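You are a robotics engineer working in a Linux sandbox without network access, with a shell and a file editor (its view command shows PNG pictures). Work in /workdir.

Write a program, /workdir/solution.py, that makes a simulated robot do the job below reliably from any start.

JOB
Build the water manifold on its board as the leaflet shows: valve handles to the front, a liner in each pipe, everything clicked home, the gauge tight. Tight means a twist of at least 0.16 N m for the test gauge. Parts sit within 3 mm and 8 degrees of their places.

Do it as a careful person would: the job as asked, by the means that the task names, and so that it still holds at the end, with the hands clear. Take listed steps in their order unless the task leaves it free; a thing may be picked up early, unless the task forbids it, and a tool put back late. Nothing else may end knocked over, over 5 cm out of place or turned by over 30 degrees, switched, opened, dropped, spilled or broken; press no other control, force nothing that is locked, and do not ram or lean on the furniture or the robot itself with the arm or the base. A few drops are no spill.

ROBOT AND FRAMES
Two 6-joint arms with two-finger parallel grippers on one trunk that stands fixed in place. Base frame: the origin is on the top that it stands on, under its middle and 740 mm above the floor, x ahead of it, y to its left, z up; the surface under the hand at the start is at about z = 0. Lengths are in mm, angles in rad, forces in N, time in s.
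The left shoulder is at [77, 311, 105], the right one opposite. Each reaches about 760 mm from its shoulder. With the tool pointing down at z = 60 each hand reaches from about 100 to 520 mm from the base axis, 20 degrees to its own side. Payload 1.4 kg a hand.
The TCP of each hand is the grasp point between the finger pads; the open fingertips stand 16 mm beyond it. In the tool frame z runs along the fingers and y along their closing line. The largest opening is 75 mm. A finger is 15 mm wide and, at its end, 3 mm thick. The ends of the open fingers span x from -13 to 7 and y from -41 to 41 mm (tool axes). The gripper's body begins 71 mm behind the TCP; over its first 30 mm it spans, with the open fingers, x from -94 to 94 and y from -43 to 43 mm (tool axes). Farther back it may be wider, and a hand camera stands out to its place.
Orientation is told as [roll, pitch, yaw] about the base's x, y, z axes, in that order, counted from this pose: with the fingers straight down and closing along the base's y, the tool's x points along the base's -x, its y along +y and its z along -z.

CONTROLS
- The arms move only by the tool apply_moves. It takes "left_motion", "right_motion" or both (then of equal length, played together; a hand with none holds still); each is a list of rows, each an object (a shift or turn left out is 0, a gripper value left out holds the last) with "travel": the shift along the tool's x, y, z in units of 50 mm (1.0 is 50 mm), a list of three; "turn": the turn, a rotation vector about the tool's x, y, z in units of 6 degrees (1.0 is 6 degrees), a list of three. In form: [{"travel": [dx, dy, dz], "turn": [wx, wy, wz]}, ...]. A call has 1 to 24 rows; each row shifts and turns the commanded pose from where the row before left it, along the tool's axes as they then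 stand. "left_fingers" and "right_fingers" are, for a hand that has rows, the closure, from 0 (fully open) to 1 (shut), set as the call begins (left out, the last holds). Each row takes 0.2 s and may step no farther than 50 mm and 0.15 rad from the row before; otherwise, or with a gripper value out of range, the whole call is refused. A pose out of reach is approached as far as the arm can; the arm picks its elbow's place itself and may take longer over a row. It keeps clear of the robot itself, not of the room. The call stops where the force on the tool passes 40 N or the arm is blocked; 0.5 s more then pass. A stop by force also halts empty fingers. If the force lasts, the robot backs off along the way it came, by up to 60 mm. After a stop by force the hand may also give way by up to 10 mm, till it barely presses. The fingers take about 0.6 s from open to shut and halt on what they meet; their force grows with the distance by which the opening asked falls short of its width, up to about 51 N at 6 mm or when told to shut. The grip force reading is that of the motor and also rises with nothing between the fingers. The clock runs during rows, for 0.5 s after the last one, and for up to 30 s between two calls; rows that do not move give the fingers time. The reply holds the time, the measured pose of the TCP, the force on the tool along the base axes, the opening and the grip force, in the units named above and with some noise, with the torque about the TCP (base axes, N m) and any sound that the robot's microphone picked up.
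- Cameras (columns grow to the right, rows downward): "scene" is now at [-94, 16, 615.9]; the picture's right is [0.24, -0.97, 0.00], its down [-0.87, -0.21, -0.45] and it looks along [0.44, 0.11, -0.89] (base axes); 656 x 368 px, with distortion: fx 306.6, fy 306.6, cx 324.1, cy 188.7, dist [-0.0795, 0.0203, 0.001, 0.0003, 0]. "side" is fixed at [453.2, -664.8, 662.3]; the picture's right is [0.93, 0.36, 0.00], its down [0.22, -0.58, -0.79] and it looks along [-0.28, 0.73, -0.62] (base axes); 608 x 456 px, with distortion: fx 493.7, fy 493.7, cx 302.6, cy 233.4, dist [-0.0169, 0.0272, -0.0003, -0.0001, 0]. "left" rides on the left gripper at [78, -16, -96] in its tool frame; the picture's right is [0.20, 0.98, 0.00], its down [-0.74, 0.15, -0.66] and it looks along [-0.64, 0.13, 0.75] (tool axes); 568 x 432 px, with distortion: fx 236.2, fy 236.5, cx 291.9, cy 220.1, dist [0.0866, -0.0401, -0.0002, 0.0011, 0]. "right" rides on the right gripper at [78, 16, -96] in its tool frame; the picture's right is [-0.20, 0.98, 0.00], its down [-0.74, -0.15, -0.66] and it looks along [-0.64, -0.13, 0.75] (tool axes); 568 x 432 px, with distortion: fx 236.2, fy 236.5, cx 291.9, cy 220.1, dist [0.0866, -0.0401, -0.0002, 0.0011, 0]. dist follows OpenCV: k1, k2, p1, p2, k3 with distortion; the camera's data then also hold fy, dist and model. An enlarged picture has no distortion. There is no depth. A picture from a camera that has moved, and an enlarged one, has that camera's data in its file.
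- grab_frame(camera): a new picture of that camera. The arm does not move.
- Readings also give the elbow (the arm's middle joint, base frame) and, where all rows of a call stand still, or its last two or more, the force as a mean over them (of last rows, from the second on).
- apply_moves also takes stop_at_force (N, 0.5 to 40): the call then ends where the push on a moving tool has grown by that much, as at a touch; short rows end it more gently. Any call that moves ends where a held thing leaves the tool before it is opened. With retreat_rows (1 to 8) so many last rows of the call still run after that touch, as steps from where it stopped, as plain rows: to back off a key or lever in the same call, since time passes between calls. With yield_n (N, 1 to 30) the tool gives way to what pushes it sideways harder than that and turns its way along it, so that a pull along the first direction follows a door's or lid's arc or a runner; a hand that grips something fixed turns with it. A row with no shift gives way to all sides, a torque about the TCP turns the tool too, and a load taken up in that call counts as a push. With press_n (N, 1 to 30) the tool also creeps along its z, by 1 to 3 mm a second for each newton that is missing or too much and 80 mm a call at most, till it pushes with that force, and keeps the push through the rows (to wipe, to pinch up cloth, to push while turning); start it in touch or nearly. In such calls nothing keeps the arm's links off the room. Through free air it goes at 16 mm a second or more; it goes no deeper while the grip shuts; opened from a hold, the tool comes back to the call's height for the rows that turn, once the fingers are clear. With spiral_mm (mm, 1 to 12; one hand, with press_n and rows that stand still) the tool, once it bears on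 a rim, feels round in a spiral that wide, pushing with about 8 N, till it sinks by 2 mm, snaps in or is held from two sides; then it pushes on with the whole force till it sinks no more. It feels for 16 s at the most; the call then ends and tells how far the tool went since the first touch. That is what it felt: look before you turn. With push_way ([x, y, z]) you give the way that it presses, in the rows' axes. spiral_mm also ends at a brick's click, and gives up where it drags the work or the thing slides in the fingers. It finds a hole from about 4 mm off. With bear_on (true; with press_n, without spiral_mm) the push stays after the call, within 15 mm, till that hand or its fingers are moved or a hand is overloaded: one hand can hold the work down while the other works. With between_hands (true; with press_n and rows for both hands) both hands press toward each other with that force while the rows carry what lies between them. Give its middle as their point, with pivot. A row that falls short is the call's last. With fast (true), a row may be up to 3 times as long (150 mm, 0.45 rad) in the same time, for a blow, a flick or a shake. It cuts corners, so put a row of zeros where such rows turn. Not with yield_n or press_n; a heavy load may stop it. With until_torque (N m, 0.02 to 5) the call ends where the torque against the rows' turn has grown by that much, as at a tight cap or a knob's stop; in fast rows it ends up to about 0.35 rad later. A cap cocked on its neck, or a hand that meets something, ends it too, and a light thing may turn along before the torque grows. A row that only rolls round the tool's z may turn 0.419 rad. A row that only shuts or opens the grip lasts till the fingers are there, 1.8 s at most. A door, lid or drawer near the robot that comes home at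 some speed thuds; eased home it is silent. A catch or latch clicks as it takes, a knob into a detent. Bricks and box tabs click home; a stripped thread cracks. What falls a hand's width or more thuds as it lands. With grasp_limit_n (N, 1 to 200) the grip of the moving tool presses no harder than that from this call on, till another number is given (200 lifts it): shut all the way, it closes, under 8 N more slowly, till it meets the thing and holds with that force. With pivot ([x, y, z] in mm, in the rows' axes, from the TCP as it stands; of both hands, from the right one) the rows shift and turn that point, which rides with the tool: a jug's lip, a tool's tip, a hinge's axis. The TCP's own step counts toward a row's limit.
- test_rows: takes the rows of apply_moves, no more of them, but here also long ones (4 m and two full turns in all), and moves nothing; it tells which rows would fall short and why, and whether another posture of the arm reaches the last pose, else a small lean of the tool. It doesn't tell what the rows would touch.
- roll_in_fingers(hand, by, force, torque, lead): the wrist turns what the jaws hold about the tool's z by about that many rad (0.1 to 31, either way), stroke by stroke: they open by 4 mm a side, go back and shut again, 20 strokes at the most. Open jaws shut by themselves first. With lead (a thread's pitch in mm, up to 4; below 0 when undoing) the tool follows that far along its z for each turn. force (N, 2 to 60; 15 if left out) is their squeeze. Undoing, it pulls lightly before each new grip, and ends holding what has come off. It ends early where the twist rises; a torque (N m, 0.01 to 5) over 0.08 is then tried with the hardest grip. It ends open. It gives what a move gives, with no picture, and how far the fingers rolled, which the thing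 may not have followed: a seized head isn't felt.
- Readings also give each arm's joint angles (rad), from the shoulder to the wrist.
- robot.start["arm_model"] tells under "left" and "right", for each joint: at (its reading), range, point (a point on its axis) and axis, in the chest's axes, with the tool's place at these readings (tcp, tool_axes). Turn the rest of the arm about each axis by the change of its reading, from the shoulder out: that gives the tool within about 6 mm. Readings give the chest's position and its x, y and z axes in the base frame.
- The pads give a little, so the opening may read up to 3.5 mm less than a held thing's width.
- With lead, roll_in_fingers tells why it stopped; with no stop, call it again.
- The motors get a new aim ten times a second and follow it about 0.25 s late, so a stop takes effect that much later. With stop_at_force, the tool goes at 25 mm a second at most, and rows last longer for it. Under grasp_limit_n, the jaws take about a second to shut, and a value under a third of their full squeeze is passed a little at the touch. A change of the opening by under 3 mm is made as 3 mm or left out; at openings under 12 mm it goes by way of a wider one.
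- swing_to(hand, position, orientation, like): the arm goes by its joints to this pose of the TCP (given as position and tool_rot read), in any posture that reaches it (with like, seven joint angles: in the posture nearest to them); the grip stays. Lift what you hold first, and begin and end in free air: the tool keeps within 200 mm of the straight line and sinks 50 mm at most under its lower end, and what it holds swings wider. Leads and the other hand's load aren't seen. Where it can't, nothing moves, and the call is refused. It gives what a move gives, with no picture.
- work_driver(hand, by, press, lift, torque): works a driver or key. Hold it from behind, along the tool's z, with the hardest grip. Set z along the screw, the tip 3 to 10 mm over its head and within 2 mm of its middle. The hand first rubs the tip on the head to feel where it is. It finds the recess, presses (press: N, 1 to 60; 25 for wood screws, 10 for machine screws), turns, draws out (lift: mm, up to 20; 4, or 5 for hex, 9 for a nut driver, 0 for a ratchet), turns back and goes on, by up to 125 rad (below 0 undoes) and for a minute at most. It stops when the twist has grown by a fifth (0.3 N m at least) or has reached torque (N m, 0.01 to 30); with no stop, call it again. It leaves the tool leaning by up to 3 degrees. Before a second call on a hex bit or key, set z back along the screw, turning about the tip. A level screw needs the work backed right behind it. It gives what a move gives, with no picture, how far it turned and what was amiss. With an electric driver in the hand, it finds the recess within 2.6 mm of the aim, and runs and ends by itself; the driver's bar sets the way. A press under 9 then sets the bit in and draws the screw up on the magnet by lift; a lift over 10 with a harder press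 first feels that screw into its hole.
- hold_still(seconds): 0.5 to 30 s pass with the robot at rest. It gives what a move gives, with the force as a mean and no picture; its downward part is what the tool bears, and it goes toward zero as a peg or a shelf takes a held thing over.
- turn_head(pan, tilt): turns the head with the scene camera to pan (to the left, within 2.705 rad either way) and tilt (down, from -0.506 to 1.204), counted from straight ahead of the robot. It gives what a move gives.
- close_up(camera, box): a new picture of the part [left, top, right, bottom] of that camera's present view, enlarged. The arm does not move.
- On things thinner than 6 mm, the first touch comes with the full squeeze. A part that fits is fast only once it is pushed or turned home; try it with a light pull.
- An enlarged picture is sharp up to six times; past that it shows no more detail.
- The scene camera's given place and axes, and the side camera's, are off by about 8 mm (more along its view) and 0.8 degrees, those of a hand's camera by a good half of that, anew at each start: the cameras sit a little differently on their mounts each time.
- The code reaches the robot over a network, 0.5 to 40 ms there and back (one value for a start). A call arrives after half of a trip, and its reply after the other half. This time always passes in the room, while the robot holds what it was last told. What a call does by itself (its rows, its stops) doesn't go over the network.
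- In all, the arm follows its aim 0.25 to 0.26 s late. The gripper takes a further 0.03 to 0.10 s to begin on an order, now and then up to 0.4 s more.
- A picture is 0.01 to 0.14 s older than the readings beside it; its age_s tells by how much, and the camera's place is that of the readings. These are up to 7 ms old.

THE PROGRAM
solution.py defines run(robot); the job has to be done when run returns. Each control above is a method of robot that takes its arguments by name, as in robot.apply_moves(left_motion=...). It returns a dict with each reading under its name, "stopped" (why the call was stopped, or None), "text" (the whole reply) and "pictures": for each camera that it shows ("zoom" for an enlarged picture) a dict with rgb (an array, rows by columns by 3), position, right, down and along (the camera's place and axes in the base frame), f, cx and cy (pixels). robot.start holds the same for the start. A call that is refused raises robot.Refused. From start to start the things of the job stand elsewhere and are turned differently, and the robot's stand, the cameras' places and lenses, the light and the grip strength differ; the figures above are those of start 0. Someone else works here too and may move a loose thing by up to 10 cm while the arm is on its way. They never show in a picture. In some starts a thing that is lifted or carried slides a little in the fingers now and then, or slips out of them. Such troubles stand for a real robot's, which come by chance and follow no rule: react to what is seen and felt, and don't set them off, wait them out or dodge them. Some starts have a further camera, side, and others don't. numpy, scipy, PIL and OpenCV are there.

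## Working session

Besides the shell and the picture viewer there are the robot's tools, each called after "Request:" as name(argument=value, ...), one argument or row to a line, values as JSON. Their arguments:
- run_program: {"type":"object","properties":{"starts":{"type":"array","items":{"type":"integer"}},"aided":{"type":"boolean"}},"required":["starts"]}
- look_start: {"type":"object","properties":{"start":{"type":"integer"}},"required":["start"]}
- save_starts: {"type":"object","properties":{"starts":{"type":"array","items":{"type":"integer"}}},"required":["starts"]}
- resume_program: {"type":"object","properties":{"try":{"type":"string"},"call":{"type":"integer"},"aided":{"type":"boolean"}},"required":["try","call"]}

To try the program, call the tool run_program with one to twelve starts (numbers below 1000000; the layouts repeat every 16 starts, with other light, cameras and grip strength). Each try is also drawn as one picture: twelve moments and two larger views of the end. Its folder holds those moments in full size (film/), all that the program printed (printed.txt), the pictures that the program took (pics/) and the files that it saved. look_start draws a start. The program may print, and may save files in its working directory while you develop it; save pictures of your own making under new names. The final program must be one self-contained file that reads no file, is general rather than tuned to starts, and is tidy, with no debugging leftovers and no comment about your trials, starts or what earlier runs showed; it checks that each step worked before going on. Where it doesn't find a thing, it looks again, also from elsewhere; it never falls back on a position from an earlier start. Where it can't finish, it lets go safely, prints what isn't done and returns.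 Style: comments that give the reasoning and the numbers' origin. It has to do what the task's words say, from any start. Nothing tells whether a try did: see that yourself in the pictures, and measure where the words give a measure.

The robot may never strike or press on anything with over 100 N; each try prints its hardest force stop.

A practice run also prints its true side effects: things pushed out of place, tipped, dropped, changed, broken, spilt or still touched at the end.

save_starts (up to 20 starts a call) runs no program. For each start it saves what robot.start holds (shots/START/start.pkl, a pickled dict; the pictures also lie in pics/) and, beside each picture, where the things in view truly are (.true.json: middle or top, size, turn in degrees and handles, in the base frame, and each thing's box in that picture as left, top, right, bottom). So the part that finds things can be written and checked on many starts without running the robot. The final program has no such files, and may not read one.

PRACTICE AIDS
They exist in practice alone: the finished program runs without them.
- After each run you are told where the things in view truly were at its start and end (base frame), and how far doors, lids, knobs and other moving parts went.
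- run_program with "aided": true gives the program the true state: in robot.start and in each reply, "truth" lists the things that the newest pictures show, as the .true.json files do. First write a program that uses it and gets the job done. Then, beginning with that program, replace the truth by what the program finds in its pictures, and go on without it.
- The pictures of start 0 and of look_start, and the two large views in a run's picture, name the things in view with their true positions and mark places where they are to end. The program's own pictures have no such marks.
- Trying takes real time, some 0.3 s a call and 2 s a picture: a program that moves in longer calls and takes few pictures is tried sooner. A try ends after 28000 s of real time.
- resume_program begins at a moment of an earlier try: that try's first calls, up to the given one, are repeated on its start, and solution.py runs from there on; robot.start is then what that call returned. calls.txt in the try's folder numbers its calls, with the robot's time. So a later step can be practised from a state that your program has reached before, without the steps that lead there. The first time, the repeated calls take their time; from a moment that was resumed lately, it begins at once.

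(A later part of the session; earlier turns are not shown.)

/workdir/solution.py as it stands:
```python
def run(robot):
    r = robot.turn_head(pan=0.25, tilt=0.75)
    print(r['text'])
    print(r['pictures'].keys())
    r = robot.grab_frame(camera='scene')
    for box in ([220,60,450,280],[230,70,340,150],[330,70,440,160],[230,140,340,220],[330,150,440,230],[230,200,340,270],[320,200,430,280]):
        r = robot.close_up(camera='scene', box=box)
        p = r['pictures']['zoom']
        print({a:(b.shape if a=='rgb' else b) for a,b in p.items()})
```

View /workdir/view/a.png

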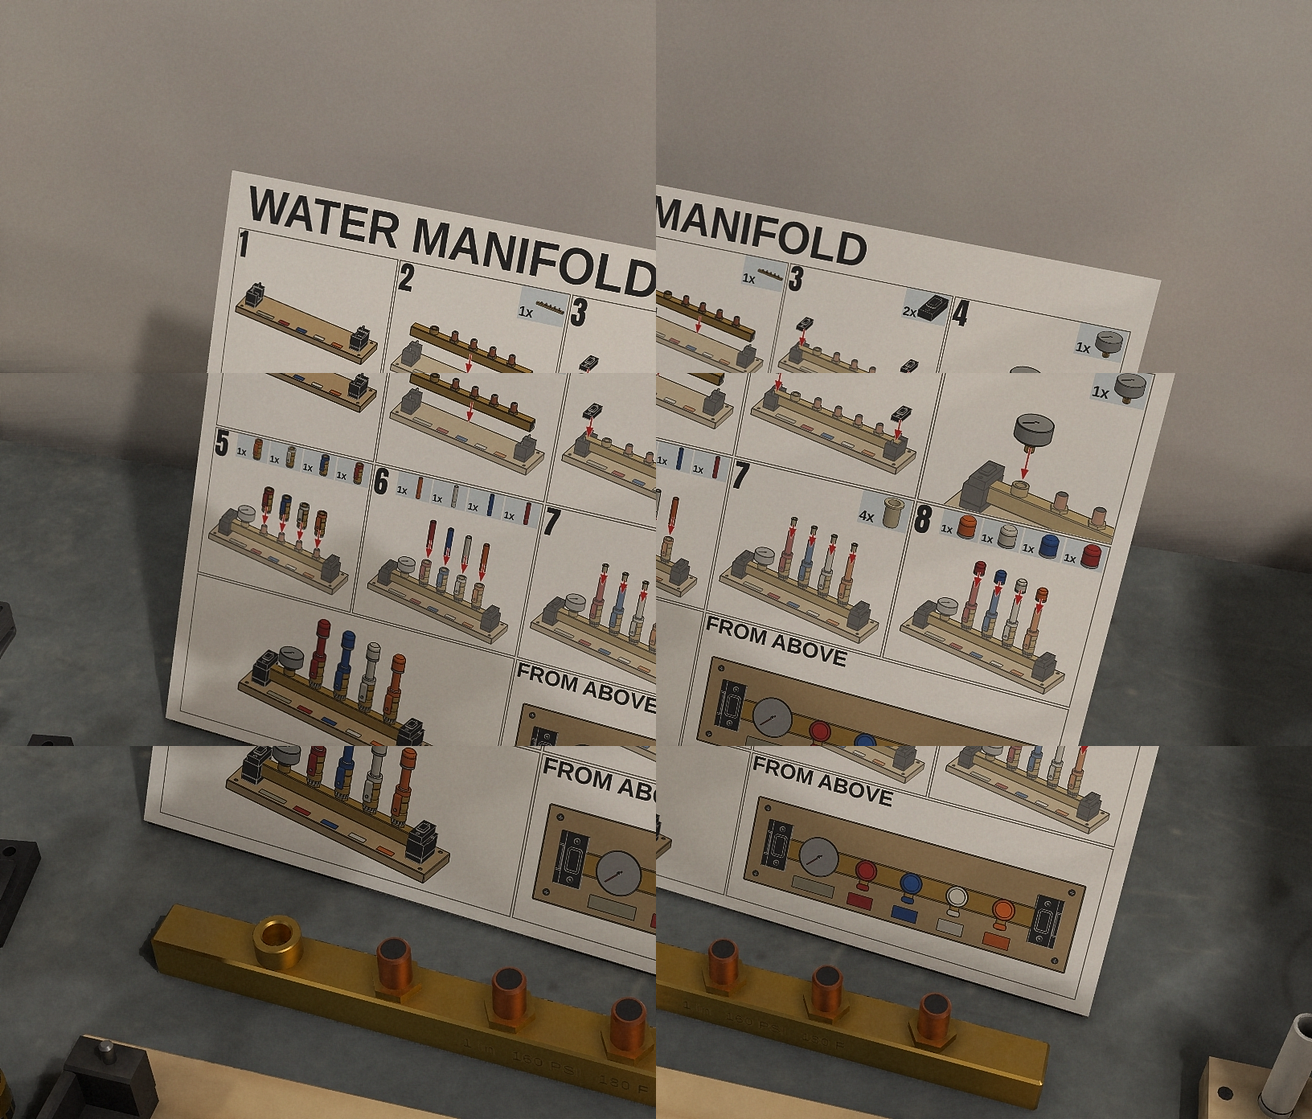

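View /workdir/runs/002_start0/film.png

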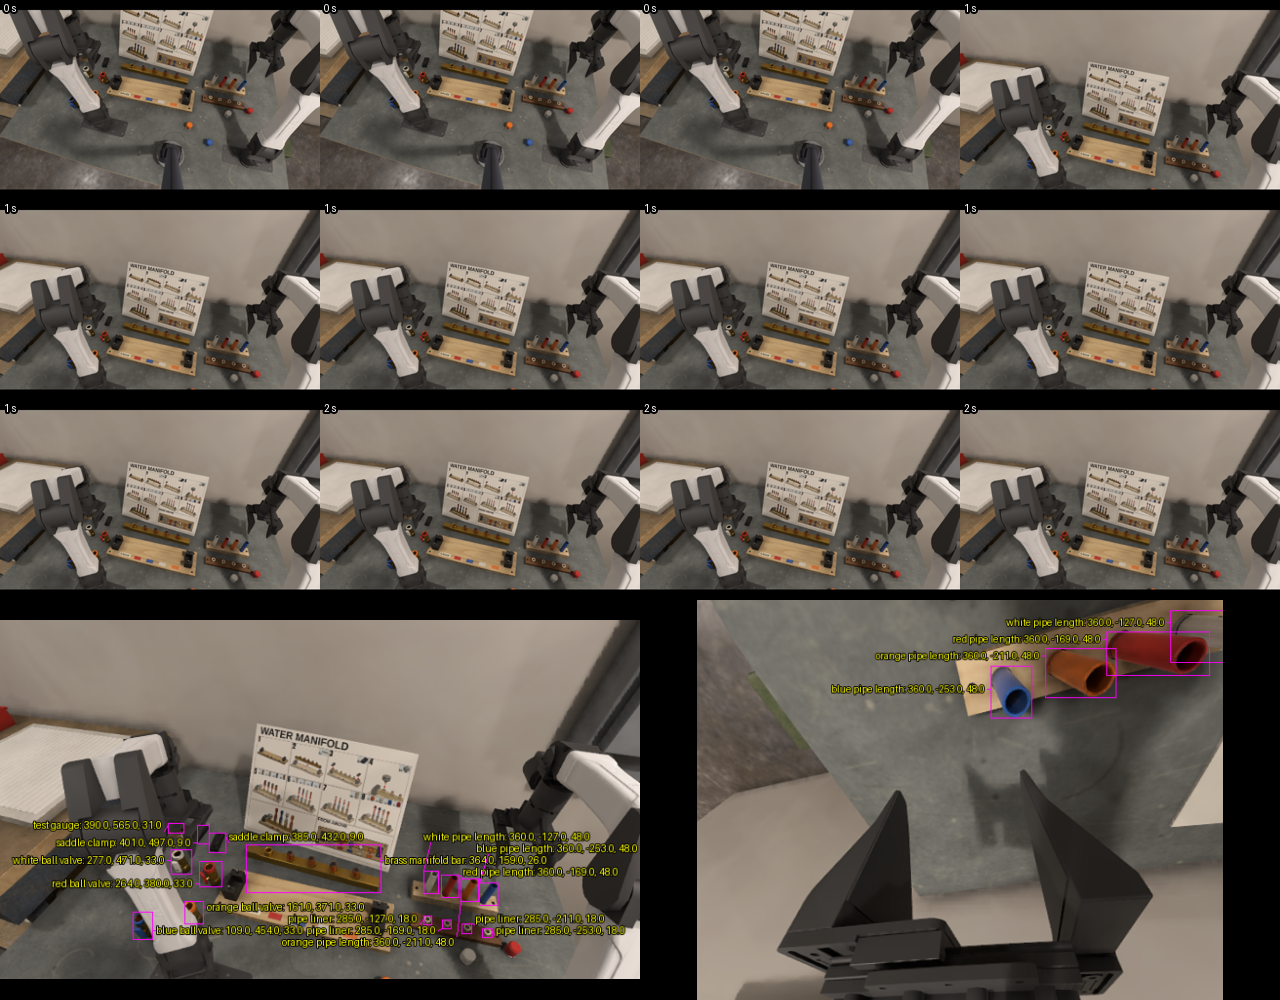

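```bash
cd /workdir; cat > tl.py <<'E'
import json,glob,pickle,numpy as np
def truth(s):
    T={}
    for f in sorted(glob.glob(f'shots/{s}/pics/*.true.json')):
        for t in json.load(open(f))['things']:
            T[(t['name'],tuple(t['centre']))]=t
    return list(T.values())
E
python3 -c "
from tl import *
for s in range(16):
    T=truth(s); d=pickle.load(open(f'shots/{s}/start.pkl','rb'))
    print(s, 'L',d['left_position'],'R',d['right_position'],'f',[p['f'] for p in d['pictures'].values()], d['pictures']['left']['rgb'].shape, d['pictures']['scene']['position'])
    o=[]
    for t in T:
        n=t['name']
        if 'liner' in n or ('pipe' in n and 'white' not in n): continue
        o.append('%s(%d,%d,%d)'%(n.replace(' ball valve','V').replace('saddle ','').replace('brass manifold ','').replace(' pipe length','P').replace('test ',''),t['centre'][0],t['centre'][1],t['yaw']))
    print('    ',' '.join(o))
print({t['name']:(t['size'],t['foot_top_z'],[k for k in t if k not in ('name','centre','size','yaw','tilt','foot_top_z','box')]) for s in range(16) for t in truth(s)})
"
```

```text
0 L [268.0, 465.8, 101.8] R [397.2, -296.6, 122.3] f [306.6, 236.2, 236.2, 493.7] (432, 568, 3) [-94.   16.  615.9]
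     bar(364,159,-93) clamp(401,497,-92) clamp(385,432,-81) gauge(390,565,-90) redV(264,380,-116) blueV(109,454,-70) whiteV(277,471,-81) orangeV(161,371,-114) whiteP(360,-127,-90)
1 L [397.1, 296.6, 109.2] R [396.5, -297.0, 122.5] f [292.3, 236.2, 236.2, 599.1] (432, 568, 3) [-91.6  21.7 619.4]
     bar(374,98,-106) clamp(400,493,-60) clamp(385,385,-62) gauge(390,565,-90) redV(293,539,-118) blueV(210,585,-87) whiteV(254,422,-113) orangeV(183,507,-75) whiteP(360,-127,-90)
2 L [393.8, 296.4, 117.3] R [396.7, -296.6, 122.0] f [266.3, 236.2, 236.2, 518.5] (432, 568, 3) [-96.7  17.  613.9]
     bar(354,253,-79) clamp(266,497,-100) clamp(372,489,-55) gauge(390,615,-90) redV(301,551,-70) blueV(151,536,-126) whiteV(192,432,-115) orangeV(121,447,-128) whiteP(360,-77,-90)
3 L [397.4, 296.8, 119.3] R [396.1, -296.6, 127.6] f [315.3, 236.2, 236.2, 530.5] (432, 568, 3) [-92.1  10.2 616.5]
     bar(385,190,-99) clamp(406,471,-104) clamp(425,405,-65) gauge(390,565,-90) redV(175,423,-70) blueV(241,544,-58) whiteV(267,380,-74) orangeV(286,439,-98) whiteP(360,-127,-90)
4 L [397.7, 296.6, 120.3] R [393.1, -296.8, 125.2] f [328.8, 236.2, 236.2, 596.6] (432, 568, 3) [-90.4  31.2 623.9]
     bar(403,156,-87) clamp(261,538,-82) clamp(313,466,-77) gauge(390,565,-90) redV(231,417,-111) blueV(129,567,-81) whiteV(293,371,-112) orangeV(134,489,-110) whiteP(360,-127,-90)
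5 L [396.6, 296.3, 117.2] R [397.3, -297.0, 122.2] f [303.5, 236.2, 236.2, 566.2] (432, 568, 3) [-87.9  23.2 623.4]
     bar(384,190,-98) clamp(282,461,-63) clamp(415,403,-103) gauge(390,565,-90) redV(306,546,-82) blueV(225,592,-60) whiteV(229,362,-90) orangeV(147,418,-56) whiteP(360,-127,-90)
6 L [398.4, 296.1, 117.0] R [396.0, -296.4, 122.7] f [308.8, 236.2, 236.2, 602.0] (432, 568, 3) [-87.5  21.2 623.2]
     bar(362,85,-101) clamp(384,486,-100) clamp(252,378,-114) gauge(390,565,-90) redV(181,402,-92) blueV(257,526,-121) whiteV(387,354,-69) orangeV(174,501,-93) whiteP(360,-127,-90)
7 L [397.2, 296.6, 117.2] R [396.8, -296.7, 122.0] f [282.6, 236.2, 236.2, 584.9] (432, 568, 3) [-93.5  11.2 615.4]
     bar(386,138,-81) clamp(412,468,-78) clamp(315,444,-66) gauge(390,565,-90) redV(307,523,-102) blueV(181,568,-100) whiteV(374,363,-99) orangeV(187,430,-103) whiteP(360,-127,-90)
8 L [397.2, 296.7, 116.4] R [396.6, -297.0, 122.2] f [250.3, 236.2, 236.2, 489.2] (432, 568, 3) [-85.7  18.9 617.3]
     bar(357,99,-102) clamp(463,486,-97) clamp(364,399,-102) gauge(390,565,-90) redV(269,488,-95) blueV(127,488,-69) whiteV(269,378,-75) orangeV(142,383,-93) whiteP(360,-127,-90)
9 L [398.1, 297.1, 117.0] R [397.1, -296.6, 121.9] f [246.8, 236.2, 236.2, 494.4] (432, 568, 3) [-94.5   4.1 613.9]
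     bar(350,-65,-97) clamp(278,261,-107) clamp(371,218,-89) gauge(390,365,-90) redV(281,346,-106) blueV(210,360,-50) whiteV(327,159,-87) orangeV(166,263,-62) whiteP(360,-327,-90)
10 L [396.8, 296.6, 117.3] R [397.2, -296.5, 122.3] f [262.8, 236.2, 236.2, 543.5] (432, 568, 3) [-87.   33.  628.5]
     bar(374,152,-103) clamp(408,464,-111) clamp(451,386,-68) gauge(390,565,-90) redV(172,382,-125) blueV(138,561,-73) whiteV(266,406,-70) orangeV(270,507,-124) whiteP(360,-127,-90)
11 L [396.3, 296.7, 116.6] R [398.2, -296.3, 121.6] f [281.9, 236.2, 236.2, 602.0] (432, 568, 3) [-81.8   8.3 626.6]
     bar(360,89,-93) clamp(402,483,-73) clamp(449,382,-60) gauge(390,565,-90) redV(211,382,-113) blueV(193,556,-104) whiteV(366,347,-80) orangeV(256,451,-78) whiteP(360,-127,-90)
12 L [396.0, 296.5, 116.9] R [396.8, -296.9, 122.2] f [293.7, 236.2, 236.2, 404.1] (432, 568, 3) [-93.4  14.7 616.1]
     bar(386,179,-86) clamp(264,443,-81) clamp(380,391,-79) gauge(390,565,-90) redV(317,542,-87) blueV(155,575,-97) whiteV(283,371,-102) orangeV(138,343,-66) whiteP(360,-127,-90)
13 L [397.3, 296.8, 117.4] R [397.3, -296.6, 122.1] f [336.6, 236.2, 236.2, 507.2] (432, 568, 3) [-98.3   7.9 611.3]
     bar(398,96,-94) clamp(242,529,-79) clamp(365,454,-69) gauge(390,565,-90) redV(310,529,-78) blueV(195,419,-122) whiteV(371,347,-77) orangeV(289,401,-117) whiteP(360,-127,-90)
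14 L [395.2, 296.6, 120.5] R [187.8, -628.1, 121.4] f [301.2, 236.2, 236.2, 535.7] (432, 568, 3) [-81.4 -23.5 630.8]
     bar(377,-140,-91) clamp(271,228,-109) clamp(286,165,-81) gauge(390,265,-90) redV(168,90,-72) blueV(235,295,-68) whiteV(168,16,-100) orangeV(294,66,-97) whiteP(360,-427,-90)
15 L [396.8, 296.6, 121.0] R [159.5, -540.6, 125.8] f [266.3, 236.2, 236.2, 549.9] (432, 568, 3) [-82.  -13.1 627.1]
     bar(368,-61,-82) clamp(441,279,-90) clamp(376,217,-106) gauge(390,365,-90) redV(271,307,-69) blueV(131,240,-65) whiteV(323,160,-82) orangeV(143,296,-67) whiteP(360,-327,-90)
{'brass manifold bar': ([350.0, 26.0, 51.0], [0.0, 51.0], []), 'pipe liner': ([15.0, 15.0, 20.0], [8.0, 28.0], []), 'saddle clamp': ([24.0, 60.0, 18.0], [0.0, 18.0], []), 'test gauge': ([50.0, 50.0, 45.0], [8.0, 53.0], []), 'red ball valve': ([26.0, 38.0, 66.0], [0.0, 66.0], []), 'blue ball valve': ([26.0, 38.0, 66.0], [0.0, 66.0], []), 'white ball valve': ([26.0, 38.0, 66.0], [0.0, 66.0], []), 'orange ball valve': ([26.0, 38.0, 66.0], [0.0, 66.0], []), 'red pipe length': ([16.0, 16.0, 84.0], [6.0, 90.0], []), 'blue pipe length': ([16.0, 16.0, 84.0], [6.0, 90.0], []), 'white pipe length': ([16.0, 16.0, 84.0], [6.0, 90.0], []), 'orange pipe length': ([16.0, 16.0, 84.0], [6.0, 90.0], [])}
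```

```bash
cd /workdir; cat > kin.py <<'E'
import numpy as np, pickle
from scipy.spatial.transform import Rotation as Rot
d=pickle.load(open('shots/0/start.pkl','rb'))
M=d['arm_model']
def fk(side,q,all_=False):
    m=M[side]; R=np.eye(3); t=np.zeros(3); pts=[];axs=[]
    for i in range(7):
        a=np.array(m['axis'][i]); p=np.array(m['point'][i])
        pts.append(R@p+t+[0,0,105]); axs.append(R@a)
        if not a.any(): continue
        Ri=Rot.from_rotvec(a/np.linalg.norm(a)*(q[i]-m['at'][i])).as_matrix()
        t=R@(p-Ri@p)+t; R=R@Ri
    P=R@np.array(m['tcp'])+t+[0,0,105]; A=R@np.array(m['tool_axes']).T
    return (P,A,pts,axs) if all_ else (P,A)
if __name__=='__main__':
    np.set_printoptions(precision=3,suppress=True)
    for s in ('left','right'):
        P,A,pts,axs=fk(s,[0,0,0,np.pi/2,0,np.pi/2,0],True)
        print(s,P);print(A)
        for p,a in zip(pts,axs): print(p,a)
    for i in range(16):
        e=pickle.load(open(f'shots/{i}/start.pkl','rb'))
        print(i,[ (fk(s,e[s+'_joint angles'])[0]-e[s+'_position']) for s in ('left','right')], e['chest position'], list(e['pictures']))
E
python3 kin.py
python3 -c "
from tl import *
import cv2
np.set_printoptions(precision=1,suppress=True)
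for s in range(16):
    d=pickle.load(open(f'shots/{s}/start.pkl','rb'))
    for c in ('left','right'):
        p=d['pictures'][c]; print(s,c,p['f'],p['cx'],p['cy'],p['dist'][:2],p['rgb'].shape,end=' | ')
    print()
" | head -4
```

```text
left [565.197 300.077 385.108]
[[ 0. -0.  1.]
 [ 0.  1.  0.]
 [-1.  0.  0.]]
[ 60.  300.   64.1] [ 0.  0. -1.]
[ 80.026 299.929 105.   ] [-0.  1.  0.]
[ 80.026 299.929 105.   ] [0. 0. 0.]
[ 79.989 299.997 369.043] [-0.  1.  0.]
[324.923 299.984 429.034] [-0.  1.  0.]
[398.894 299.972 468.597] [-0. -0.  1.]
[434.228 300.009 429.033] [-1. -0. -0.]
right [ 565.327 -300.046  384.973]
[[ 0. -0.  1.]
 [ 0.  1.  0.]
 [-1. -0.  0.]]
[  60.  -300.    64.1] [0. 0. 1.]
[  80.001 -299.95   105.   ] [0. 1. 0.]
[  80.001 -299.95   105.   ] [0. 0. 0.]
[  79.937 -300.015  369.009] [ 0.  1. -0.]
[ 325.002 -300.002  429.034] [ 0.  1. -0.]
[ 398.979 -299.985  468.515] [ 0. -0. -1.]
[ 434.333 -299.967  429.049] [1. 0. 0.]
0 [array([-0.197,  0.272,  0.267]), array([-0.256, -0.069, -0.297])] [0.3, 0.2, 104.9] ['scene', 'right', 'left', 'side']
1 [array([ 0.095,  0.002, -0.367]), array([-0.507, -0.259, -0.295])] [-0.1, -0.1, 104.9] ['scene', 'right', 'left', 'side']
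2 [array([-0.205,  0.227, -0.22 ]), array([ 0.024, -0.149, -0.2  ])] [-0.0, 0.1, 105.0] ['scene', 'right', 'left', 'side']
3 [array([-0.138, -0.12 ,  0.02 ]), array([-0.076, -0.153, -0.024])] [-0.0, 0.2, 105.0] ['scene', 'right', 'left', 'side']
4 [array([-0.247,  0.088, -0.403]), array([-0.15 ,  0.025,  0.203])] [-0.1, 0.0, 105.1] ['scene', 'right', 'left', 'side']
5 [array([0.055, 0.306, 0.248]), array([ 0.091, -0.286,  0.206])] [0.1, 0.1, 104.9] ['scene', 'right', 'left', 'side']
6 [array([-0.296,  0.496, -0.217]), array([-0.268, -0.101, -0.064])] [0.0, -0.1, 104.9] ['scene', 'right', 'left', 'side']
7 [array([-0.304,  0.004,  0.331]), array([-0.11 ,  0.039,  0.434])] [0.1, 0.1, 105.0] ['scene', 'right', 'left', 'side']
8 [array([-0.252,  0.158,  0.122]), array([-0.134,  0.25 , -0.098])] [0.1, 0.0, 105.0] ['scene', 'right', 'left', 'side']
9 [array([ 0.008, -0.005, -0.22 ]), array([ 0.308, -0.144,  0.386])] [-0.1, 0.0, 105.2] ['scene', 'right', 'left', 'side']
10 [array([-0.145,  0.006,  0.148]), array([ 0.184, -0.078,  0.107])] [-0.1, -0.0, 104.9] ['scene', 'right', 'left', 'side']
11 [array([ 0.167, -0.005,  0.017]), array([-0.027, -0.36 , -0.48 ])] [-0.0, 0.1, 105.0] ['scene', 'right', 'left', 'side']
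12 [array([0.202, 0.197, 0.14 ]), array([ 0.141,  0.241, -0.328])] [-0.0, -0.1, 105.1] ['scene', 'right', 'left', 'side']
13 [array([ 0.062, -0.033,  0.157]), array([-0.356, -0.157, -0.098])] [0.0, -0.1, 105.0] ['scene', 'right', 'left', 'side']
14 [array([-0.123,  0.183, -0.118]), array([-0.139,  0.286, -0.668])] [-0.2, -0.1, 105.0] ['scene', 'right', 'left', 'side']
15 [array([-0.13 ,  0.006,  0.177]), array([ 0.059, -0.321, -0.135])] [0.1, 0.0, 105.1] ['scene', 'right', 'left', 'side']
0 left 236.2 291.9 220.1 [ 0.1 -0. ] (432, 568, 3) | 0 right 236.2 291.9 220.1 [ 0.1 -0. ] (432, 568, 3) | 
1 left 236.2 291.9 220.1 [ 0.1 -0. ] (432, 568, 3) | 1 right 236.2 291.9 220.1 [ 0.1 -0. ] (432, 568, 3) | 
2 left 236.2 291.9 220.1 [ 0.1 -0. ] (432, 568, 3) | 2 right 236.2 291.9 220.1 [ 0.1 -0. ] (432, 568, 3) | 
3 left 236.2 291.9 220.1 [ 0.1 -0. ] (432, 568, 3) | 3 right 236.2 291.9 220.1 [ 0.1 -0. ] (432, 568, 3) | 
```

```bash
cd /workdir; mkdir -p exp; cat > exp/base0.py <<'E'
import numpy as np, pickle, time
from scipy.spatial.transform import Rotation as Rot
np.set_printoptions(precision=2,suppress=True,linewidth=160)
R0=np.diag([-1.,1,-1])
def rpy(r): return Rot.from_euler('xyz',r).as_matrix()@R0
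def pose(r,h): return np.array(r[h+'_position']), rpy(r[h+'_tool_rot'])
def rows(p0,Ra,p1,Rb,step=40,turn=0.13):
    w=Rot.from_matrix(Ra.T@Rb).as_rotvec()
    n=max(1,int(np.ceil(max(np.linalg.norm(p1-p0)/step,np.linalg.norm(w)/turn))))
    out=[];R=Ra
    for i in range(n):
        out.append(dict(travel=list(R.T@(p1-p0)/n/50),turn=list(w/n/np.radians(6))))
        R=R@Rot.from_rotvec(w/n).as_matrix()
    return out
LOG=[]
class Rob:
    def __init__(s,robot): s.r=robot; s.last=robot.start
    def __getattr__(s,n):
        def f(**k):
            r=getattr(s.r,n)(**k)
            LOG.append((n,k,{a:b for a,b in r.items() if a!='pictures'}))
            if 'left_position' in r: s.last=r
            return r
        return f
def save(): pickle.dump(LOG,open('log.pkl','wb'))
def show(r,h,tag=''): print(tag,'t',r['t'],r[h+'_position'],r[h+'_tool_rot'],'F',r[h+'_force'],'T',r[h+'_wrist_torque'],'w',r[h+'_gripper_width'],r['stopped'])
E
cat > exp/e1.py <<'E'
def run(robot):
    b=Rob(robot); h='left'
    show(robot.start,h)
    r=b.apply_moves(left_motion=[{}]); show(r,h,'zero'); print(r['text']); print(r.keys(), r['pictures'].keys())
    for i in range(3): show(b.apply_moves(left_motion=[{}]),h,'zero')
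    for i in range(3): show(b.apply_moves(left_motion=[{'travel':[0,0,-.5]}]),h,'up25')
    for i in range(3): show(b.apply_moves(left_motion=[{}]),h,'zero')
    for i in range(8): show(b.apply_moves(left_motion=[{'travel':[0,0,.02]}]),h,'down1')
    for i in range(8): show(b.apply_moves(left_motion=[{'travel':[0,0.02,0]}]),h,'y+1')
    for i in range(8): show(b.apply_moves(left_motion=[{'travel':[0,-0.02,0]}]),h,'y-1')
    for i in range(8): show(b.apply_moves(left_motion=[{'travel':[-0.02,0,0]}]),h,'x+1')
    for i in range(8): show(b.apply_moves(left_motion=[{'travel':[0.02,0,0]}]),h,'x-1')
    show(b.hold_still(seconds=3),h,'hold')
    r=b.test_rows(left_motion=[{'travel':[-8,0,0]}]); print(r)
    save()
E
cat exp/base0.py exp/e1.py > solution.py
```

```text
(no output)
```

Request:
run_program(
  starts=[0],
  aided=true,
)

```text
start 0: the program ran to its end; ended at 41 s after 52 calls; force stops 0; side effects: none; picture: runs/003_start0/film.png
truly, at the start (base frame, mm): brass manifold bar middle [364.0, 159.0, 26.0], turned -93.0 degrees; pipe liner middle [285.0, -127.0, 18.0], turned -90.0 degrees; pipe liner middle [285.0, -169.0, 18.0], turned -90.0 degrees; pipe liner middle [285.0, -211.0, 18.0], turned -90.0 degrees; pipe liner middle [285.0, -253.0, 18.0], turned -90.0 degrees; saddle clamp middle [401.0, 497.0, 9.0], turned -92.0 degrees; saddle clamp middle [385.0, 432.0, 9.0], turned -81.0 degrees; test gauge middle [390.0, 565.0, 31.0], turned -90.0 degrees; red ball valve middle [264.0, 380.0, 33.0], turned -116.0 degrees; blue ball valve middle [109.0, 454.0, 33.0], turned -70.0 degrees; white ball valve middle [277.0, 471.0, 33.0], turned -81.0 degrees; orange ball valve middle [161.0, 371.0, 33.0], turned -114.0 degrees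; red pipe length middle [360.0, -169.0, 48.0], turned -90.0 degrees; blue pipe length middle [360.0, -253.0, 48.0], turned -90.0 degrees; white pipe length middle [360.0, -127.0, 48.0], turned -90.0 degrees; orange pipe length middle [360.0, -211.0, 48.0], turned -90.0 degrees
truly, at the end (base frame, mm): brass manifold bar middle [364.0, 159.0, 26.0], turned -93.0 degrees; pipe liner middle [285.0, -127.0, 18.0], turned -90.0 degrees; pipe liner middle [285.0, -169.0, 18.0], turned -90.0 degrees; pipe liner middle [285.0, -211.0, 18.0], turned -90.0 degrees; pipe liner middle [285.0, -253.0, 18.0], turned -90.0 degrees; saddle clamp middle [401.0, 497.0, 9.0], turned -92.0 degrees; saddle clamp middle [385.0, 432.0, 9.0], turned -81.0 degrees; test gauge middle [390.0, 565.0, 31.0], turned -90.0 degrees; red ball valve middle [264.0, 380.0, 33.0], turned -116.0 degrees; blue ball valve middle [109.0, 454.0, 33.0], turned -70.0 degrees; white ball valve middle [277.0, 471.0, 33.0], turned -81.0 degrees; orange ball valve middle [161.0, 371.0, 33.0], turned -114.0 degrees; red pipe length middle [360.0, -169.0, 48.0], turned -90.0 degrees; blue pipe length middle [360.0, -253.0, 48.0], turned -90.0 degrees; white pipe length middle [360.0, -127.0, 48.0], turned -90.0 degrees; orange pipe length middle [360.0, -211.0, 48.0], turned -90.0 degrees
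rad; no clear posture reaches the last pose from here)', 'left hand would fall short': 'row 1 (row 1: joint 4 at its end (1 is at the shoulder); short by 351.0 mm and 0.0 rad; no clear posture reaches the last pose from here)', 'truth': [{'name': 'brass manifold bar', 'centre': [364.0, 159.0, 26.0], 'size': [350.0, 26.0, 51.0], 'yaw': -93.0, 'tilt': 0, 'foot_top_z': [0.0, 51.0]}, {'name': 'pipe liner', 'centre': [285.0, -127.0, 18.0], 'size': [15.0, 15.0, 20.0], 'yaw': -90.0, 'tilt': 0, 'foot_top_z': [8.0, 28.0]}, {'name': 'pipe liner', 'centre': [285.0, -169.0, 18.0], 'size': [15.0, 15.0, 20.0], 'yaw': -90.0, 'tilt': 0, 'foot_top_z': [8.0, 28.0]}, {'name': 'pipe liner', 'centre': [285.0, -211.0, 18.0], 'size': [15.0, 15.0, 20.0], 'yaw': -90.0, 'tilt': 0, 'foot_top_z': [8.0, 28.0]}, {'name': 'pipe liner', 'centre': [285.0, -253.0, 18.0], 'size': [15.0, 15.0, 20.0], 'yaw': -90.0, 'tilt': 0, 'foot_top_z': [8.0, 28.0]}, {'name': 'saddle clamp', 'centre': [401.0, 497.0, 9.0], 'size': [24.0, 60.0, 18.0], 'yaw': -92.0, 'tilt': 0, 'foot_top_z': [0.0, 18.0]}, {'name': 'saddle clamp', 'centre': [385.0, 432.0, 9.0], 'size': [24.0, 60.0, 18.0], 'yaw': -81.0, 'tilt': 0, 'foot_top_z': [0.0, 18.0]}, {'name': 'test gauge', 'centre': [390.0, 565.0, 31.0], 'size': [50.0, 50.0, 45.0], 'yaw': -90.0, 'tilt': 0, 'foot_top_z': [8.0, 53.0]}, {'name': 'red ball valve', 'centre': [264.0, 380.0, 33.0], 'size': [26.0, 38.0, 66.0], 'yaw': -116.0, 'tilt': 0, 'foot_top_z': [0.0, 66.0]}, {'name': 'blue ball valve', 'centre': [109.0, 454.0, 33.0], 'size': [26.0, 38.0, 66.0], 'yaw': -70.0, 'tilt': 0, 'foot_top_z': [0.0, 66.0]}, {'name': 'white ball valve', 'centre': [277.0, 471.0, 33.0], 'size': [26.0, 38.0, 66.0], 'yaw': -81.0, 'tilt': 0, 'foot_top_z': [0.0, 66.0]}, {'name': 'orange ball valve', 'centre':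 [161.0, 371.0, 33.0], 'size': [26.0, 38.0, 66.0], 'yaw': -114.0, 'tilt': 0, 'foot_top_z': [0.0, 66.0]}, {'name': 'red pipe length', 'centre': [360.0, -169.0, 48.0], 'size': [16.0, 16.0, 84.0], 'yaw': -90.0, 'tilt': 0, 'foot_top_z': [6.0, 90.0]}, {'name': 'blue pipe length', 'centre': [360.0, -253.0, 48.0], 'size': [16.0, 16.0, 84.0], 'yaw': -90.0, 'tilt': 0, 'foot_top_z': [6.0, 90.0]}, {'name': 'white pipe length', 'centre': [360.0, -127.0, 48.0], 'size': [16.0, 16.0, 84.0], 'yaw': -90.0, 'tilt': 0, 'foot_top_z': [6.0, 90.0]}, {'name': 'orange pipe length', 'centre': [360.0, -211.0, 48.0], 'size': [16.0, 16.0, 84.0], 'yaw': -90.0, 'tilt': 0, 'foot_top_z': [6.0, 90.0]}], 'pictures': {}}
```

```bash
cd /workdir; d=$(ls -d runs/* | tail -1); ls $d; cut -c1-400 $d/printed.txt
```

```text
calls.txt
film
film.png
log.pkl
pics
printed.txt
solution.py
 t 0.0 [268.0, 465.8, 101.8] [0.0, 0.01, -0.002] F [-0.4, 0.1, 0.0] T [0.01, -0.03, -0.01] w 75.0 None
zero t 0.8 [268.0, 465.7, 101.7] [0.0, 0.01, -0.002] F [0.2, 0.4, -0.1] T [0.02, -0.02, -0.01] w 75.0 None
t: 0.8
left_position: [268.0, 465.7, 101.7]
left_tool_rot: [0.0, 0.01, -0.002]
left_force: [0.2, 0.4, -0.1]
left_mean force: [0.44, -0.2, 0.05]
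left_wrist_torque: [0.02, -0.02, -0.01]
left_gripper_width: 75.0
left_gripper_force: 0.1
left_joint angles: [-0.578, 0.124, 0.0, 1.787, 1.239, 1.578, -0.579]
left_elbow: [104.1, 329.1, 367.0]
right_position: [397.3, -296.3, 122.3]
right_tool_rot: [0.005, 0.024, 0.002]
right_force: [-0.6, -1.0, 0.0]
right_mean force: [-0.02, 0.12, -0.16]
right_wrist_torque: [0.02, 0.03, -0.01]
right_gripper_width: 75.0
right_gripper_force: 0.2
right_joint angles: [0.009, 0.452, 0.0, 1.285, 1.429, 1.566, 0.005]
right_elbow: [195.1, -299.0, 343.0]
left joints allow a turn about the tool's z of: [1.396, -2.793]
chest position: [0.3, 0.2, 104.9]
chest axes: [[1.0, 0.0, 0.0], [0.0, 1.0, 0.0], [0.0, 0.0, 1.0]]
head pan, tilt: [0.237, 1.1]
dict_keys(['stopped', 'text', 't', 'left_position', 'left_tool_rot', 'left_force', 'left_mean force', 'left_wrist_torque', 'left_gripper_width', 'left_gripper_force', 'left_joint angles', 'left_elbow', 'right_position', 'right_tool_rot', 'right_force', 'right_mean force', 'right_wrist_torque', 'right_gripper_width', 'right_gripper_force', 'right_joint angles', 'right_elbow', "left joints allow a t
zero t 1.5 [268.0, 465.7, 101.7] [0.0, 0.01, -0.002] F [0.2, 0.3, -1.4] T [0.0, -0.03, 0.02] w 75.0 None
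zero t 2.3 [268.0, 465.7, 101.7] [0.0, 0.01, -0.002] F [0.4, -1.1, 0.3] T [-0.02, 0.01, 0.01] w 75.0 None
zero t 3.0 [268.1, 465.7, 101.7] [0.0, 0.01, -0.002] F [-0.4, 0.3, 0.4] T [0.0, -0.07, 0.01] w 75.0 None
up25 t 3.8 [268.4, 465.3, 123.9] [-0.003, 0.017, -0.004] F [-3.3, -1.6, -3.1] T [0.01, -0.06, -0.03] w 75.0 None
up25 t 4.5 [268.5, 464.9, 149.9] [-0.002, 0.014, -0.003] F [-1.3, -0.4, -1.8] T [0.02, -0.04, -0.04] w 75.0 None
up25 t 5.3 [272.0, 467.4, 174.3] [0.016, -0.012, -0.002] F [-3.3, -2.6, -4.3] T [0.12, -0.15, 0.01] w 75.0 None
zero t 6.0 [272.1, 467.4, 174.3] [0.016, -0.012, -0.002] F [-2.1, -2.0, -1.7] T [0.11, -0.15, -0.02] w 75.0 None
zero t 6.8 [272.1, 467.4, 174.4] [0.016, -0.012, -0.002] F [-2.3, -1.5, -1.4] T [0.07, -0.16, 0.03] w 75.0 None
zero t 7.5 [272.2, 467.4, 174.4] [0.016, -0.012, -0.002] F [-2.1, -1.6, -2.2] T [0.07, -0.12, -0.02] w 75.0 None
down1 t 8.3 [274.1, 468.4, 174.2] [0.016, -0.014, -0.001] F [-0.8, -0.4, -0.9] T [0.11, -0.17, -0.03] w 75.0 None
down1 t 9.0 [274.0, 468.6, 174.3] [0.016, -0.014, -0.001] F [-0.9, -0.8, -2.4] T [0.12, -0.16, 0.0] w 75.0 None
down1 t 9.8 [274.2, 468.4, 173.8] [0.016, -0.012, -0.003] F [0.1, 0.8, 2.9] T [0.02, -0.06, -0.02] w 75.0 None
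down1 t 10.5 [273.7, 468.8, 173.9] [0.016, -0.012, -0.002] F [0.1, 0.3, 0.4] T [0.1, -0.12, 0.03] w 75.0 None
down1 t 11.3 [271.4, 467.6, 171.1] [0.009, -0.001, 0.0] F [2.6, 2.1, 1.7] T [0.01, -0.04, 0.0] w 75.0 None
down1 t 12.0 [271.4, 467.5, 171.0] [0.009, -0.001, -0.002] F [1.3, 0.0, 0.2] T [0.01, -0.07, -0.02] w 75.0 None
down1 t 12.8 [270.6, 467.7, 170.1] [0.007, 0.002, 0.0] F [0.7, 0.1, 1.1] T [0.04, -0.03, 0.01] w 75.0 None
down1 t 13.5 [270.5, 467.3, 169.1] [0.005, 0.003, 0.0] F [2.2, 0.4, 1.6] T [0.02, -0.05, -0.01] w 75.0 None
y+1 t 14.3 [270.2, 467.1, 168.9] [0.005, 0.005, 0.0] F [0.9, 0.2, 0.7] T [0.0, 0.02, -0.01] w 75.0 None
y+1 t 15.0 [269.5, 467.7, 169.0] [0.004, 0.005, 0.0] F [-1.1, -1.7, -1.6] T [0.08, -0.06, 0.05] w 75.0 None
y+1 t 15.8 [269.5, 467.7, 169.0] [0.004, 0.005, 0.0] F [-0.7, -1.4, -1.4] T [-0.03, -0.06, 0.08] w 75.0 None
y+1 t 16.5 [269.5, 469.8, 168.7] [0.005, 0.005, 0.0] F [0.8, 0.2, 0.6] T [-0.03, -0.01, 0.07] w 75.0 None
y+1 t 17.3 [269.8, 471.0, 168.4] [0.004, 0.005, 0.0] F [-1.1, -1.9, -2.5] T [0.01, -0.01, 0.04] w 75.0 None
y+1 t 18.0 [269.6, 471.4, 168.5] [0.005, 0.005, 0.0] F [-0.9, -1.0, -1.0] T [0.05, 0.02, 0.04] w 75.0 None
y+1 t 18.8 [269.2, 471.9, 168.5] [0.004, 0.005, 0.0] F [-0.5, -1.6, -0.6] T [0.01, -0.05, 0.05] w 75.0 None
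y+1 t 19.5 [268.6, 473.2, 168.3] [0.004, 0.005, 0.0] F [-2.2, -1.7, -2.2] T [0.04, -0.07, 0.01] w 75.0 None
y-1 t 20.3 [270.2, 472.9, 169.1] [0.007, 0.003, -0.004] F [-0.7, 0.8, 1.2] T [0.02, 0.03, -0.05] w 75.0 None
y-1 t 21.0 [269.8, 473.2, 169.2] [0.005, 0.003, -0.002] F [0.4, 0.9, 0.7] T [0.04, -0.03, 0.03] w 75.0 None
y-1 t 21.8 [269.5, 472.2, 168.7] [0.003, 0.005, -0.002] F [1.2, 0.5, 1.0] T [-0.03, -0.03, -0.05] w 75.0 None
y-1 t 22.5 [269.5, 472.2, 168.6] [0.003, 0.005, -0.002] F [0.5, 0.7, 0.9] T [0.01, -0.04, -0.05] w 75.0 None
y-1 t 23.3 [270.1, 471.3, 168.5] [0.004, 0.007, -0.002] F [-1.4, 0.0, -1.5] T [0.05, -0.06, -0.03] w 75.0 None
y-1 t 24.0 [270.1, 470.9, 168.1] [0.004, 0.007, -0.002] F [0.8, 2.3, 0.8] T [0.0, -0.04, -0.04] w 75.0 None
y-1 t 24.8 [270.5, 469.3, 168.5] [0.004, 0.007, -0.002] F [1.8, 1.8, 0.9] T [0.03, -0.01, -0.03] w 75.0 None
y-1 t 25.5 [270.5, 469.3, 168.5] [0.004, 0.007, -0.002] F [0.8, 2.1, 0.7] T [0.02, -0.05, -0.05] w 75.0 None
x+1 t 26.3 [271.1, 468.9, 168.4] [0.004, 0.007, -0.002] F [1.7, 0.7, 0.9] T [0.04, -0.04, -0.01] w 75.0 None
x+1 t 27.0 [271.2, 467.6, 167.8] [0.002, 0.009, -0.002] F [-4.3, -0.5, -3.2] T [0.06, -0.05, -0.06] w 75.0 None
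x+1 t 27.8 [271.4, 467.4, 167.9] [0.002, 0.009, -0.002] F [-0.7, 0.9, -0.5] T [0.05, -0.03, -0.04] w 75.0 None
x+1 t 28.5 [272.1, 466.5, 167.8] [0.002, 0.009, -0.002] F [-2.1, -0.1, -1.6] T [0.05, -0.04, -0.01] w 75.0 None
x+1 t 29.3 [272.6, 466.3, 167.5] [0.002, 0.009, -0.002] F [-2.4, -0.5, -1.8] T [0.03, -0.02, -0.04] w 75.0 None
x+1 t 30.0 [274.7, 466.7, 168.4] [0.004, 0.005, -0.002] F [-2.9, -0.8, -1.5] T [0.07, -0.04, 0.01] w 75.0 None
x+1 t 30.8 [274.7, 466.7, 168.4] [0.004, 0.005, -0.002] F [-2.2, 0.3, -0.4] T [0.04, -0.06, -0.04] w 75.0 None
x+1 t 31.5 [275.9, 466.7, 167.8] [0.004, 0.005, -0.002] F [-1.6, -0.6, -0.9] T [0.03, -0.05, -0.04] w 75.0 None
x-1 t 32.3 [275.6, 467.2, 167.9] [0.005, 0.005, 0.0] F [-1.7, -0.7, -2.8] T [0.02, -0.03, 0.04] w 75.0 None
x-1 t 33.0 [275.1, 467.8, 168.3] [0.004, 0.006, 0.002] F [-1.9, -1.7, -2.5] T [0.03, -0.08, 0.07] w 75.0 None
x-1 t 33.8 [275.5, 467.3, 168.2] [0.005, 0.006, 0.0] F [0.6, 0.3, 1.3] T [0.03, -0.04, -0.02] w 75.0 None
x-1 t 34.5 [274.6, 467.3, 167.8] [0.004, 0.007, 0.0] F [1.0, 0.6, 0.1] T [0.03, -0.03, 0.0] w 75.0 None
x-1 t 35.3 [274.3, 467.5, 167.9] [0.004, 0.007, 0.0] F [2.3, 0.9, 1.1] T [0.04, 0.02, 0.04] w 75.0 None
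x-1 t 36.0 [272.6, 466.6, 168.1] [0.004, 0.007, 0.0] F [2.7, 0.7, 0.7] T [0.0, -0.02, 0.0] w 75.0 None
x-1 t 36.8 [271.8, 466.4, 167.6] [0.002, 0.009, 0.0] F [1.4, 0.9, 0.5] T [0.04, -0.01, 0.03] w 75.0 None
x-1 t 37.5 [270.7, 466.0, 167.3] [0.002, 0.009, 0.0] F [3.3, 1.3, 2.5] T [0.02, -0.01, 0.01] w 75.0 None
hold t 41.1 [270.6, 466.0, 167.3] [0.002, 0.01, 0.0] F [1.5, 1.0, 0.4] T [-0.02, -0.02, 0.04] w 75.0 None
{'stopped': None, 'text': 'left hand would fall short: row 1 (row 1: joint 4 at its end (1 is at the shoulder); short by 351.0 mm and 0.0 rad; no clear posture reaches the last pose from here)', 'left hand would fall short': 'row 1 (row 1: joint 4 at its end (1 is at the shoulder); short by 351.0 mm and 0.0 rad; no clear posture reaches the last pose from here)', 'truth': [{'name': 'brass manifold
```

```bash
cd /workdir; cat >> exp/base0.py <<'E'
import cv2
def go(b,h,p,R,n=1,**k):
    for i in range(n):
        p0,Ra=pose(b.last,h); rr=rows(p0,Ra,np.array(p,float),R)
        for j in range(0,len(rr),24): r=b.apply_moves(**{h+'_motion':rr[j:j+24]},**k)
    return r
def proj(pic,P):
    A=np.array([pic['right'],pic['down'],pic['along']]); X=(np.atleast_2d(P)-pic['position'])@A.T
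    K=np.array([[pic['f'],0,pic['cx']],[0,pic.get('fy',pic['f']),pic['cy']],[0,0,1]])
    return cv2.projectPoints(X.astype(float),np.zeros(3),np.zeros(3),K,np.array(pic.get('dist',np.zeros(5)),float))[0][:,0],X[:,2]
def zoom(b,cam,pic,P,size):
    uv,z=proj(pic,P); s=pic['f']*size/z[0]/2; u,v=uv[0]; H,W=pic['rgb'].shape[:2]
    sv=s*H/W
    u=np.clip(u,s,W-s); v=np.clip(v,sv,H-sv)
    return b.close_up(camera=cam,box=[float(u-s),float(v-sv),float(u+s),float(v+sv)])['pictures']['zoom']
def sv(name,pic): cv2.imwrite(name+'.png',pic['rgb'][:,:,::-1])
E
cat > exp/e2.py <<'E'
def run(robot):
    b=Rob(robot); t0=time.time()
    def view(h,p,rot,name,targets):
        go(b,h,p,rpy(rot),2)
        pic=b.grab_frame(camera=h)['pictures'][h]; sv(name,pic)
        for i,(P,s) in enumerate(targets): sv(f'{name}_{i}',zoom(b,h,pic,P,s))
    go(b,'left',[268,466,150],rpy([0,0,0]))
    view('left',[370,520,110],[0,0,0.3],'a',[([390,565,30],110),([401,497,9],90),([385,432,9],90)])
    view('left',[300,520,130],[0,0.5,0.6],'b',[([277,471,40],100)])
    view('left',[240,430,120],[0,-0.2,0.3],'c',[([277,471,40],110),([264,380,40],110)])
    view('left',[260,290,130],[0,0.2,0],'d',[([260,280,30],120),([370,260,30],120),([370,200,30],120)])
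    view('left',[330,520,85],[0,-0.5,0.6],'e',[([390,565,30],110)])
    go(b,'right',[397,-297,170],rpy([0,0,0]))
    view('right',[290,-200,130],[0,0,0],'f',[([285,-211,18],70),([360,-211,60],120)])
    view('right',[150,-130,90],[0,0.0,0.8],'g',[([165,-45,15],70),([100,-150,15],70)])
    view('right',[250,-30,120],[0,0.0,0.6],'h',[([260,-30,30],120)])
    print(time.time()-t0)
    save()
E
cat exp/base0.py exp/e2.py > solution.py
cat > mont.py <<'E'
import sys,cv2,numpy as np,glob
# mont.py out cols width files...
out,cols,w=sys.argv[1],int(sys.argv[2]),int(sys.argv[3]); fs=sys.argv[4:]
ims=[]
for f in fs:
    m=cv2.imread(f); m=cv2.resize(m,(w,int(w*m.shape[0]/m.shape[1])),interpolation=cv2.INTER_AREA if w<m.shape[1] else cv2.INTER_CUBIC)
    cv2.putText(m,f.split('/')[-1][:-4],(3,14),0,0.5,(0,255,255),1); ims.append(m)
rows=[]
for i in range(0,len(ims),cols):
    r=ims[i:i+cols]; H=max(m.shape[0] for m in r)
    r=[np.pad(m,((0,H-m.shape[0]),(0,0),(0,0))) for m in r]+[np.zeros((H,w,3),np.uint8)]*(cols-len(r))
    rows.append(np.hstack(r))
cv2.imwrite(out,np.vstack(rows))
E
```

```text
(no output)
```

Request:
run_program(
  starts=[0],
)

```text
start 0: the program ran to its end; ended at 21 s after 41 calls; force stops 0; side effects: none; picture: runs/004_start0/film.png
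truly, at the start (base frame, mm): brass manifold bar middle [364.0, 159.0, 26.0], turned -93.0 degrees; pipe liner middle [285.0, -127.0, 18.0], turned -90.0 degrees; pipe liner middle [285.0, -169.0, 18.0], turned -90.0 degrees; pipe liner middle [285.0, -211.0, 18.0], turned -90.0 degrees; pipe liner middle [285.0, -253.0, 18.0], turned -90.0 degrees; saddle clamp middle [401.0, 497.0, 9.0], turned -92.0 degrees; saddle clamp middle [385.0, 432.0, 9.0], turned -81.0 degrees; test gauge middle [390.0, 565.0, 31.0], turned -90.0 degrees; red ball valve middle [264.0, 380.0, 33.0], turned -116.0 degrees; blue ball valve middle [109.0, 454.0, 33.0], turned -70.0 degrees; white ball valve middle [277.0, 471.0, 33.0], turned -81.0 degrees; orange ball valve middle [161.0, 371.0, 33.0], turned -114.0 degrees; red pipe length middle [360.0, -169.0, 48.0], turned -90.0 degrees; blue pipe length middle [360.0, -253.0, 48.0], turned -90.0 degrees; white pipe length middle [360.0, -127.0, 48.0], turned -90.0 degrees; orange pipe length middle [360.0, -211.0, 48.0], turned -90.0 degrees
truly, at the end (base frame, mm): brass manifold bar middle [364.0, 159.0, 26.0], turned -93.0 degrees; pipe liner middle [285.0, -127.0, 18.0], turned -90.0 degrees; pipe liner middle [285.0, -169.0, 18.0], turned -90.0 degrees; pipe liner middle [285.0, -211.0, 18.0], turned -90.0 degrees; pipe liner middle [285.0, -253.0, 18.0], turned -90.0 degrees; saddle clamp middle [401.0, 497.0, 9.0], turned -92.0 degrees; saddle clamp middle [385.0, 432.0, 9.0], turned -81.0 degrees; test gauge middle [390.0, 565.0, 31.0], turned -90.0 degrees; red ball valve middle [264.0, 380.0, 33.0], turned -116.0 degrees; blue ball valve middle [109.0, 454.0, 33.0], turned -70.0 degrees; white ball valve middle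 [277.0, 471.0, 33.0], turned -81.0 degrees; orange ball valve middle [161.0, 371.0, 33.0], turned -114.0 degrees; red pipe length middle [360.0, -169.0, 48.0], turned -90.0 degrees; blue pipe length middle [360.0, -253.0, 48.0], turned -90.0 degrees; white pipe length middle [360.0, -127.0, 48.0], turned -90.0 degrees; orange pipe length middle [360.0, -211.0, 48.0], turned -90.0 degrees
86.52060890197754
```

```bash
cd /workdir; d=$(ls -d runs/* | tail -1); python3 mont.py view/a.png 3 520 $d/a*.png $d/b*.png $d/c.png $d/c_*.png;  python3 mont.py view/b.png 3 520 $d/d*.png $d/e*.png $d/f.png $d/f_*.png;  python3 mont.py view/c.png 3 520 $d/g*.png $d/h*.png
```

```text
(no output)
```

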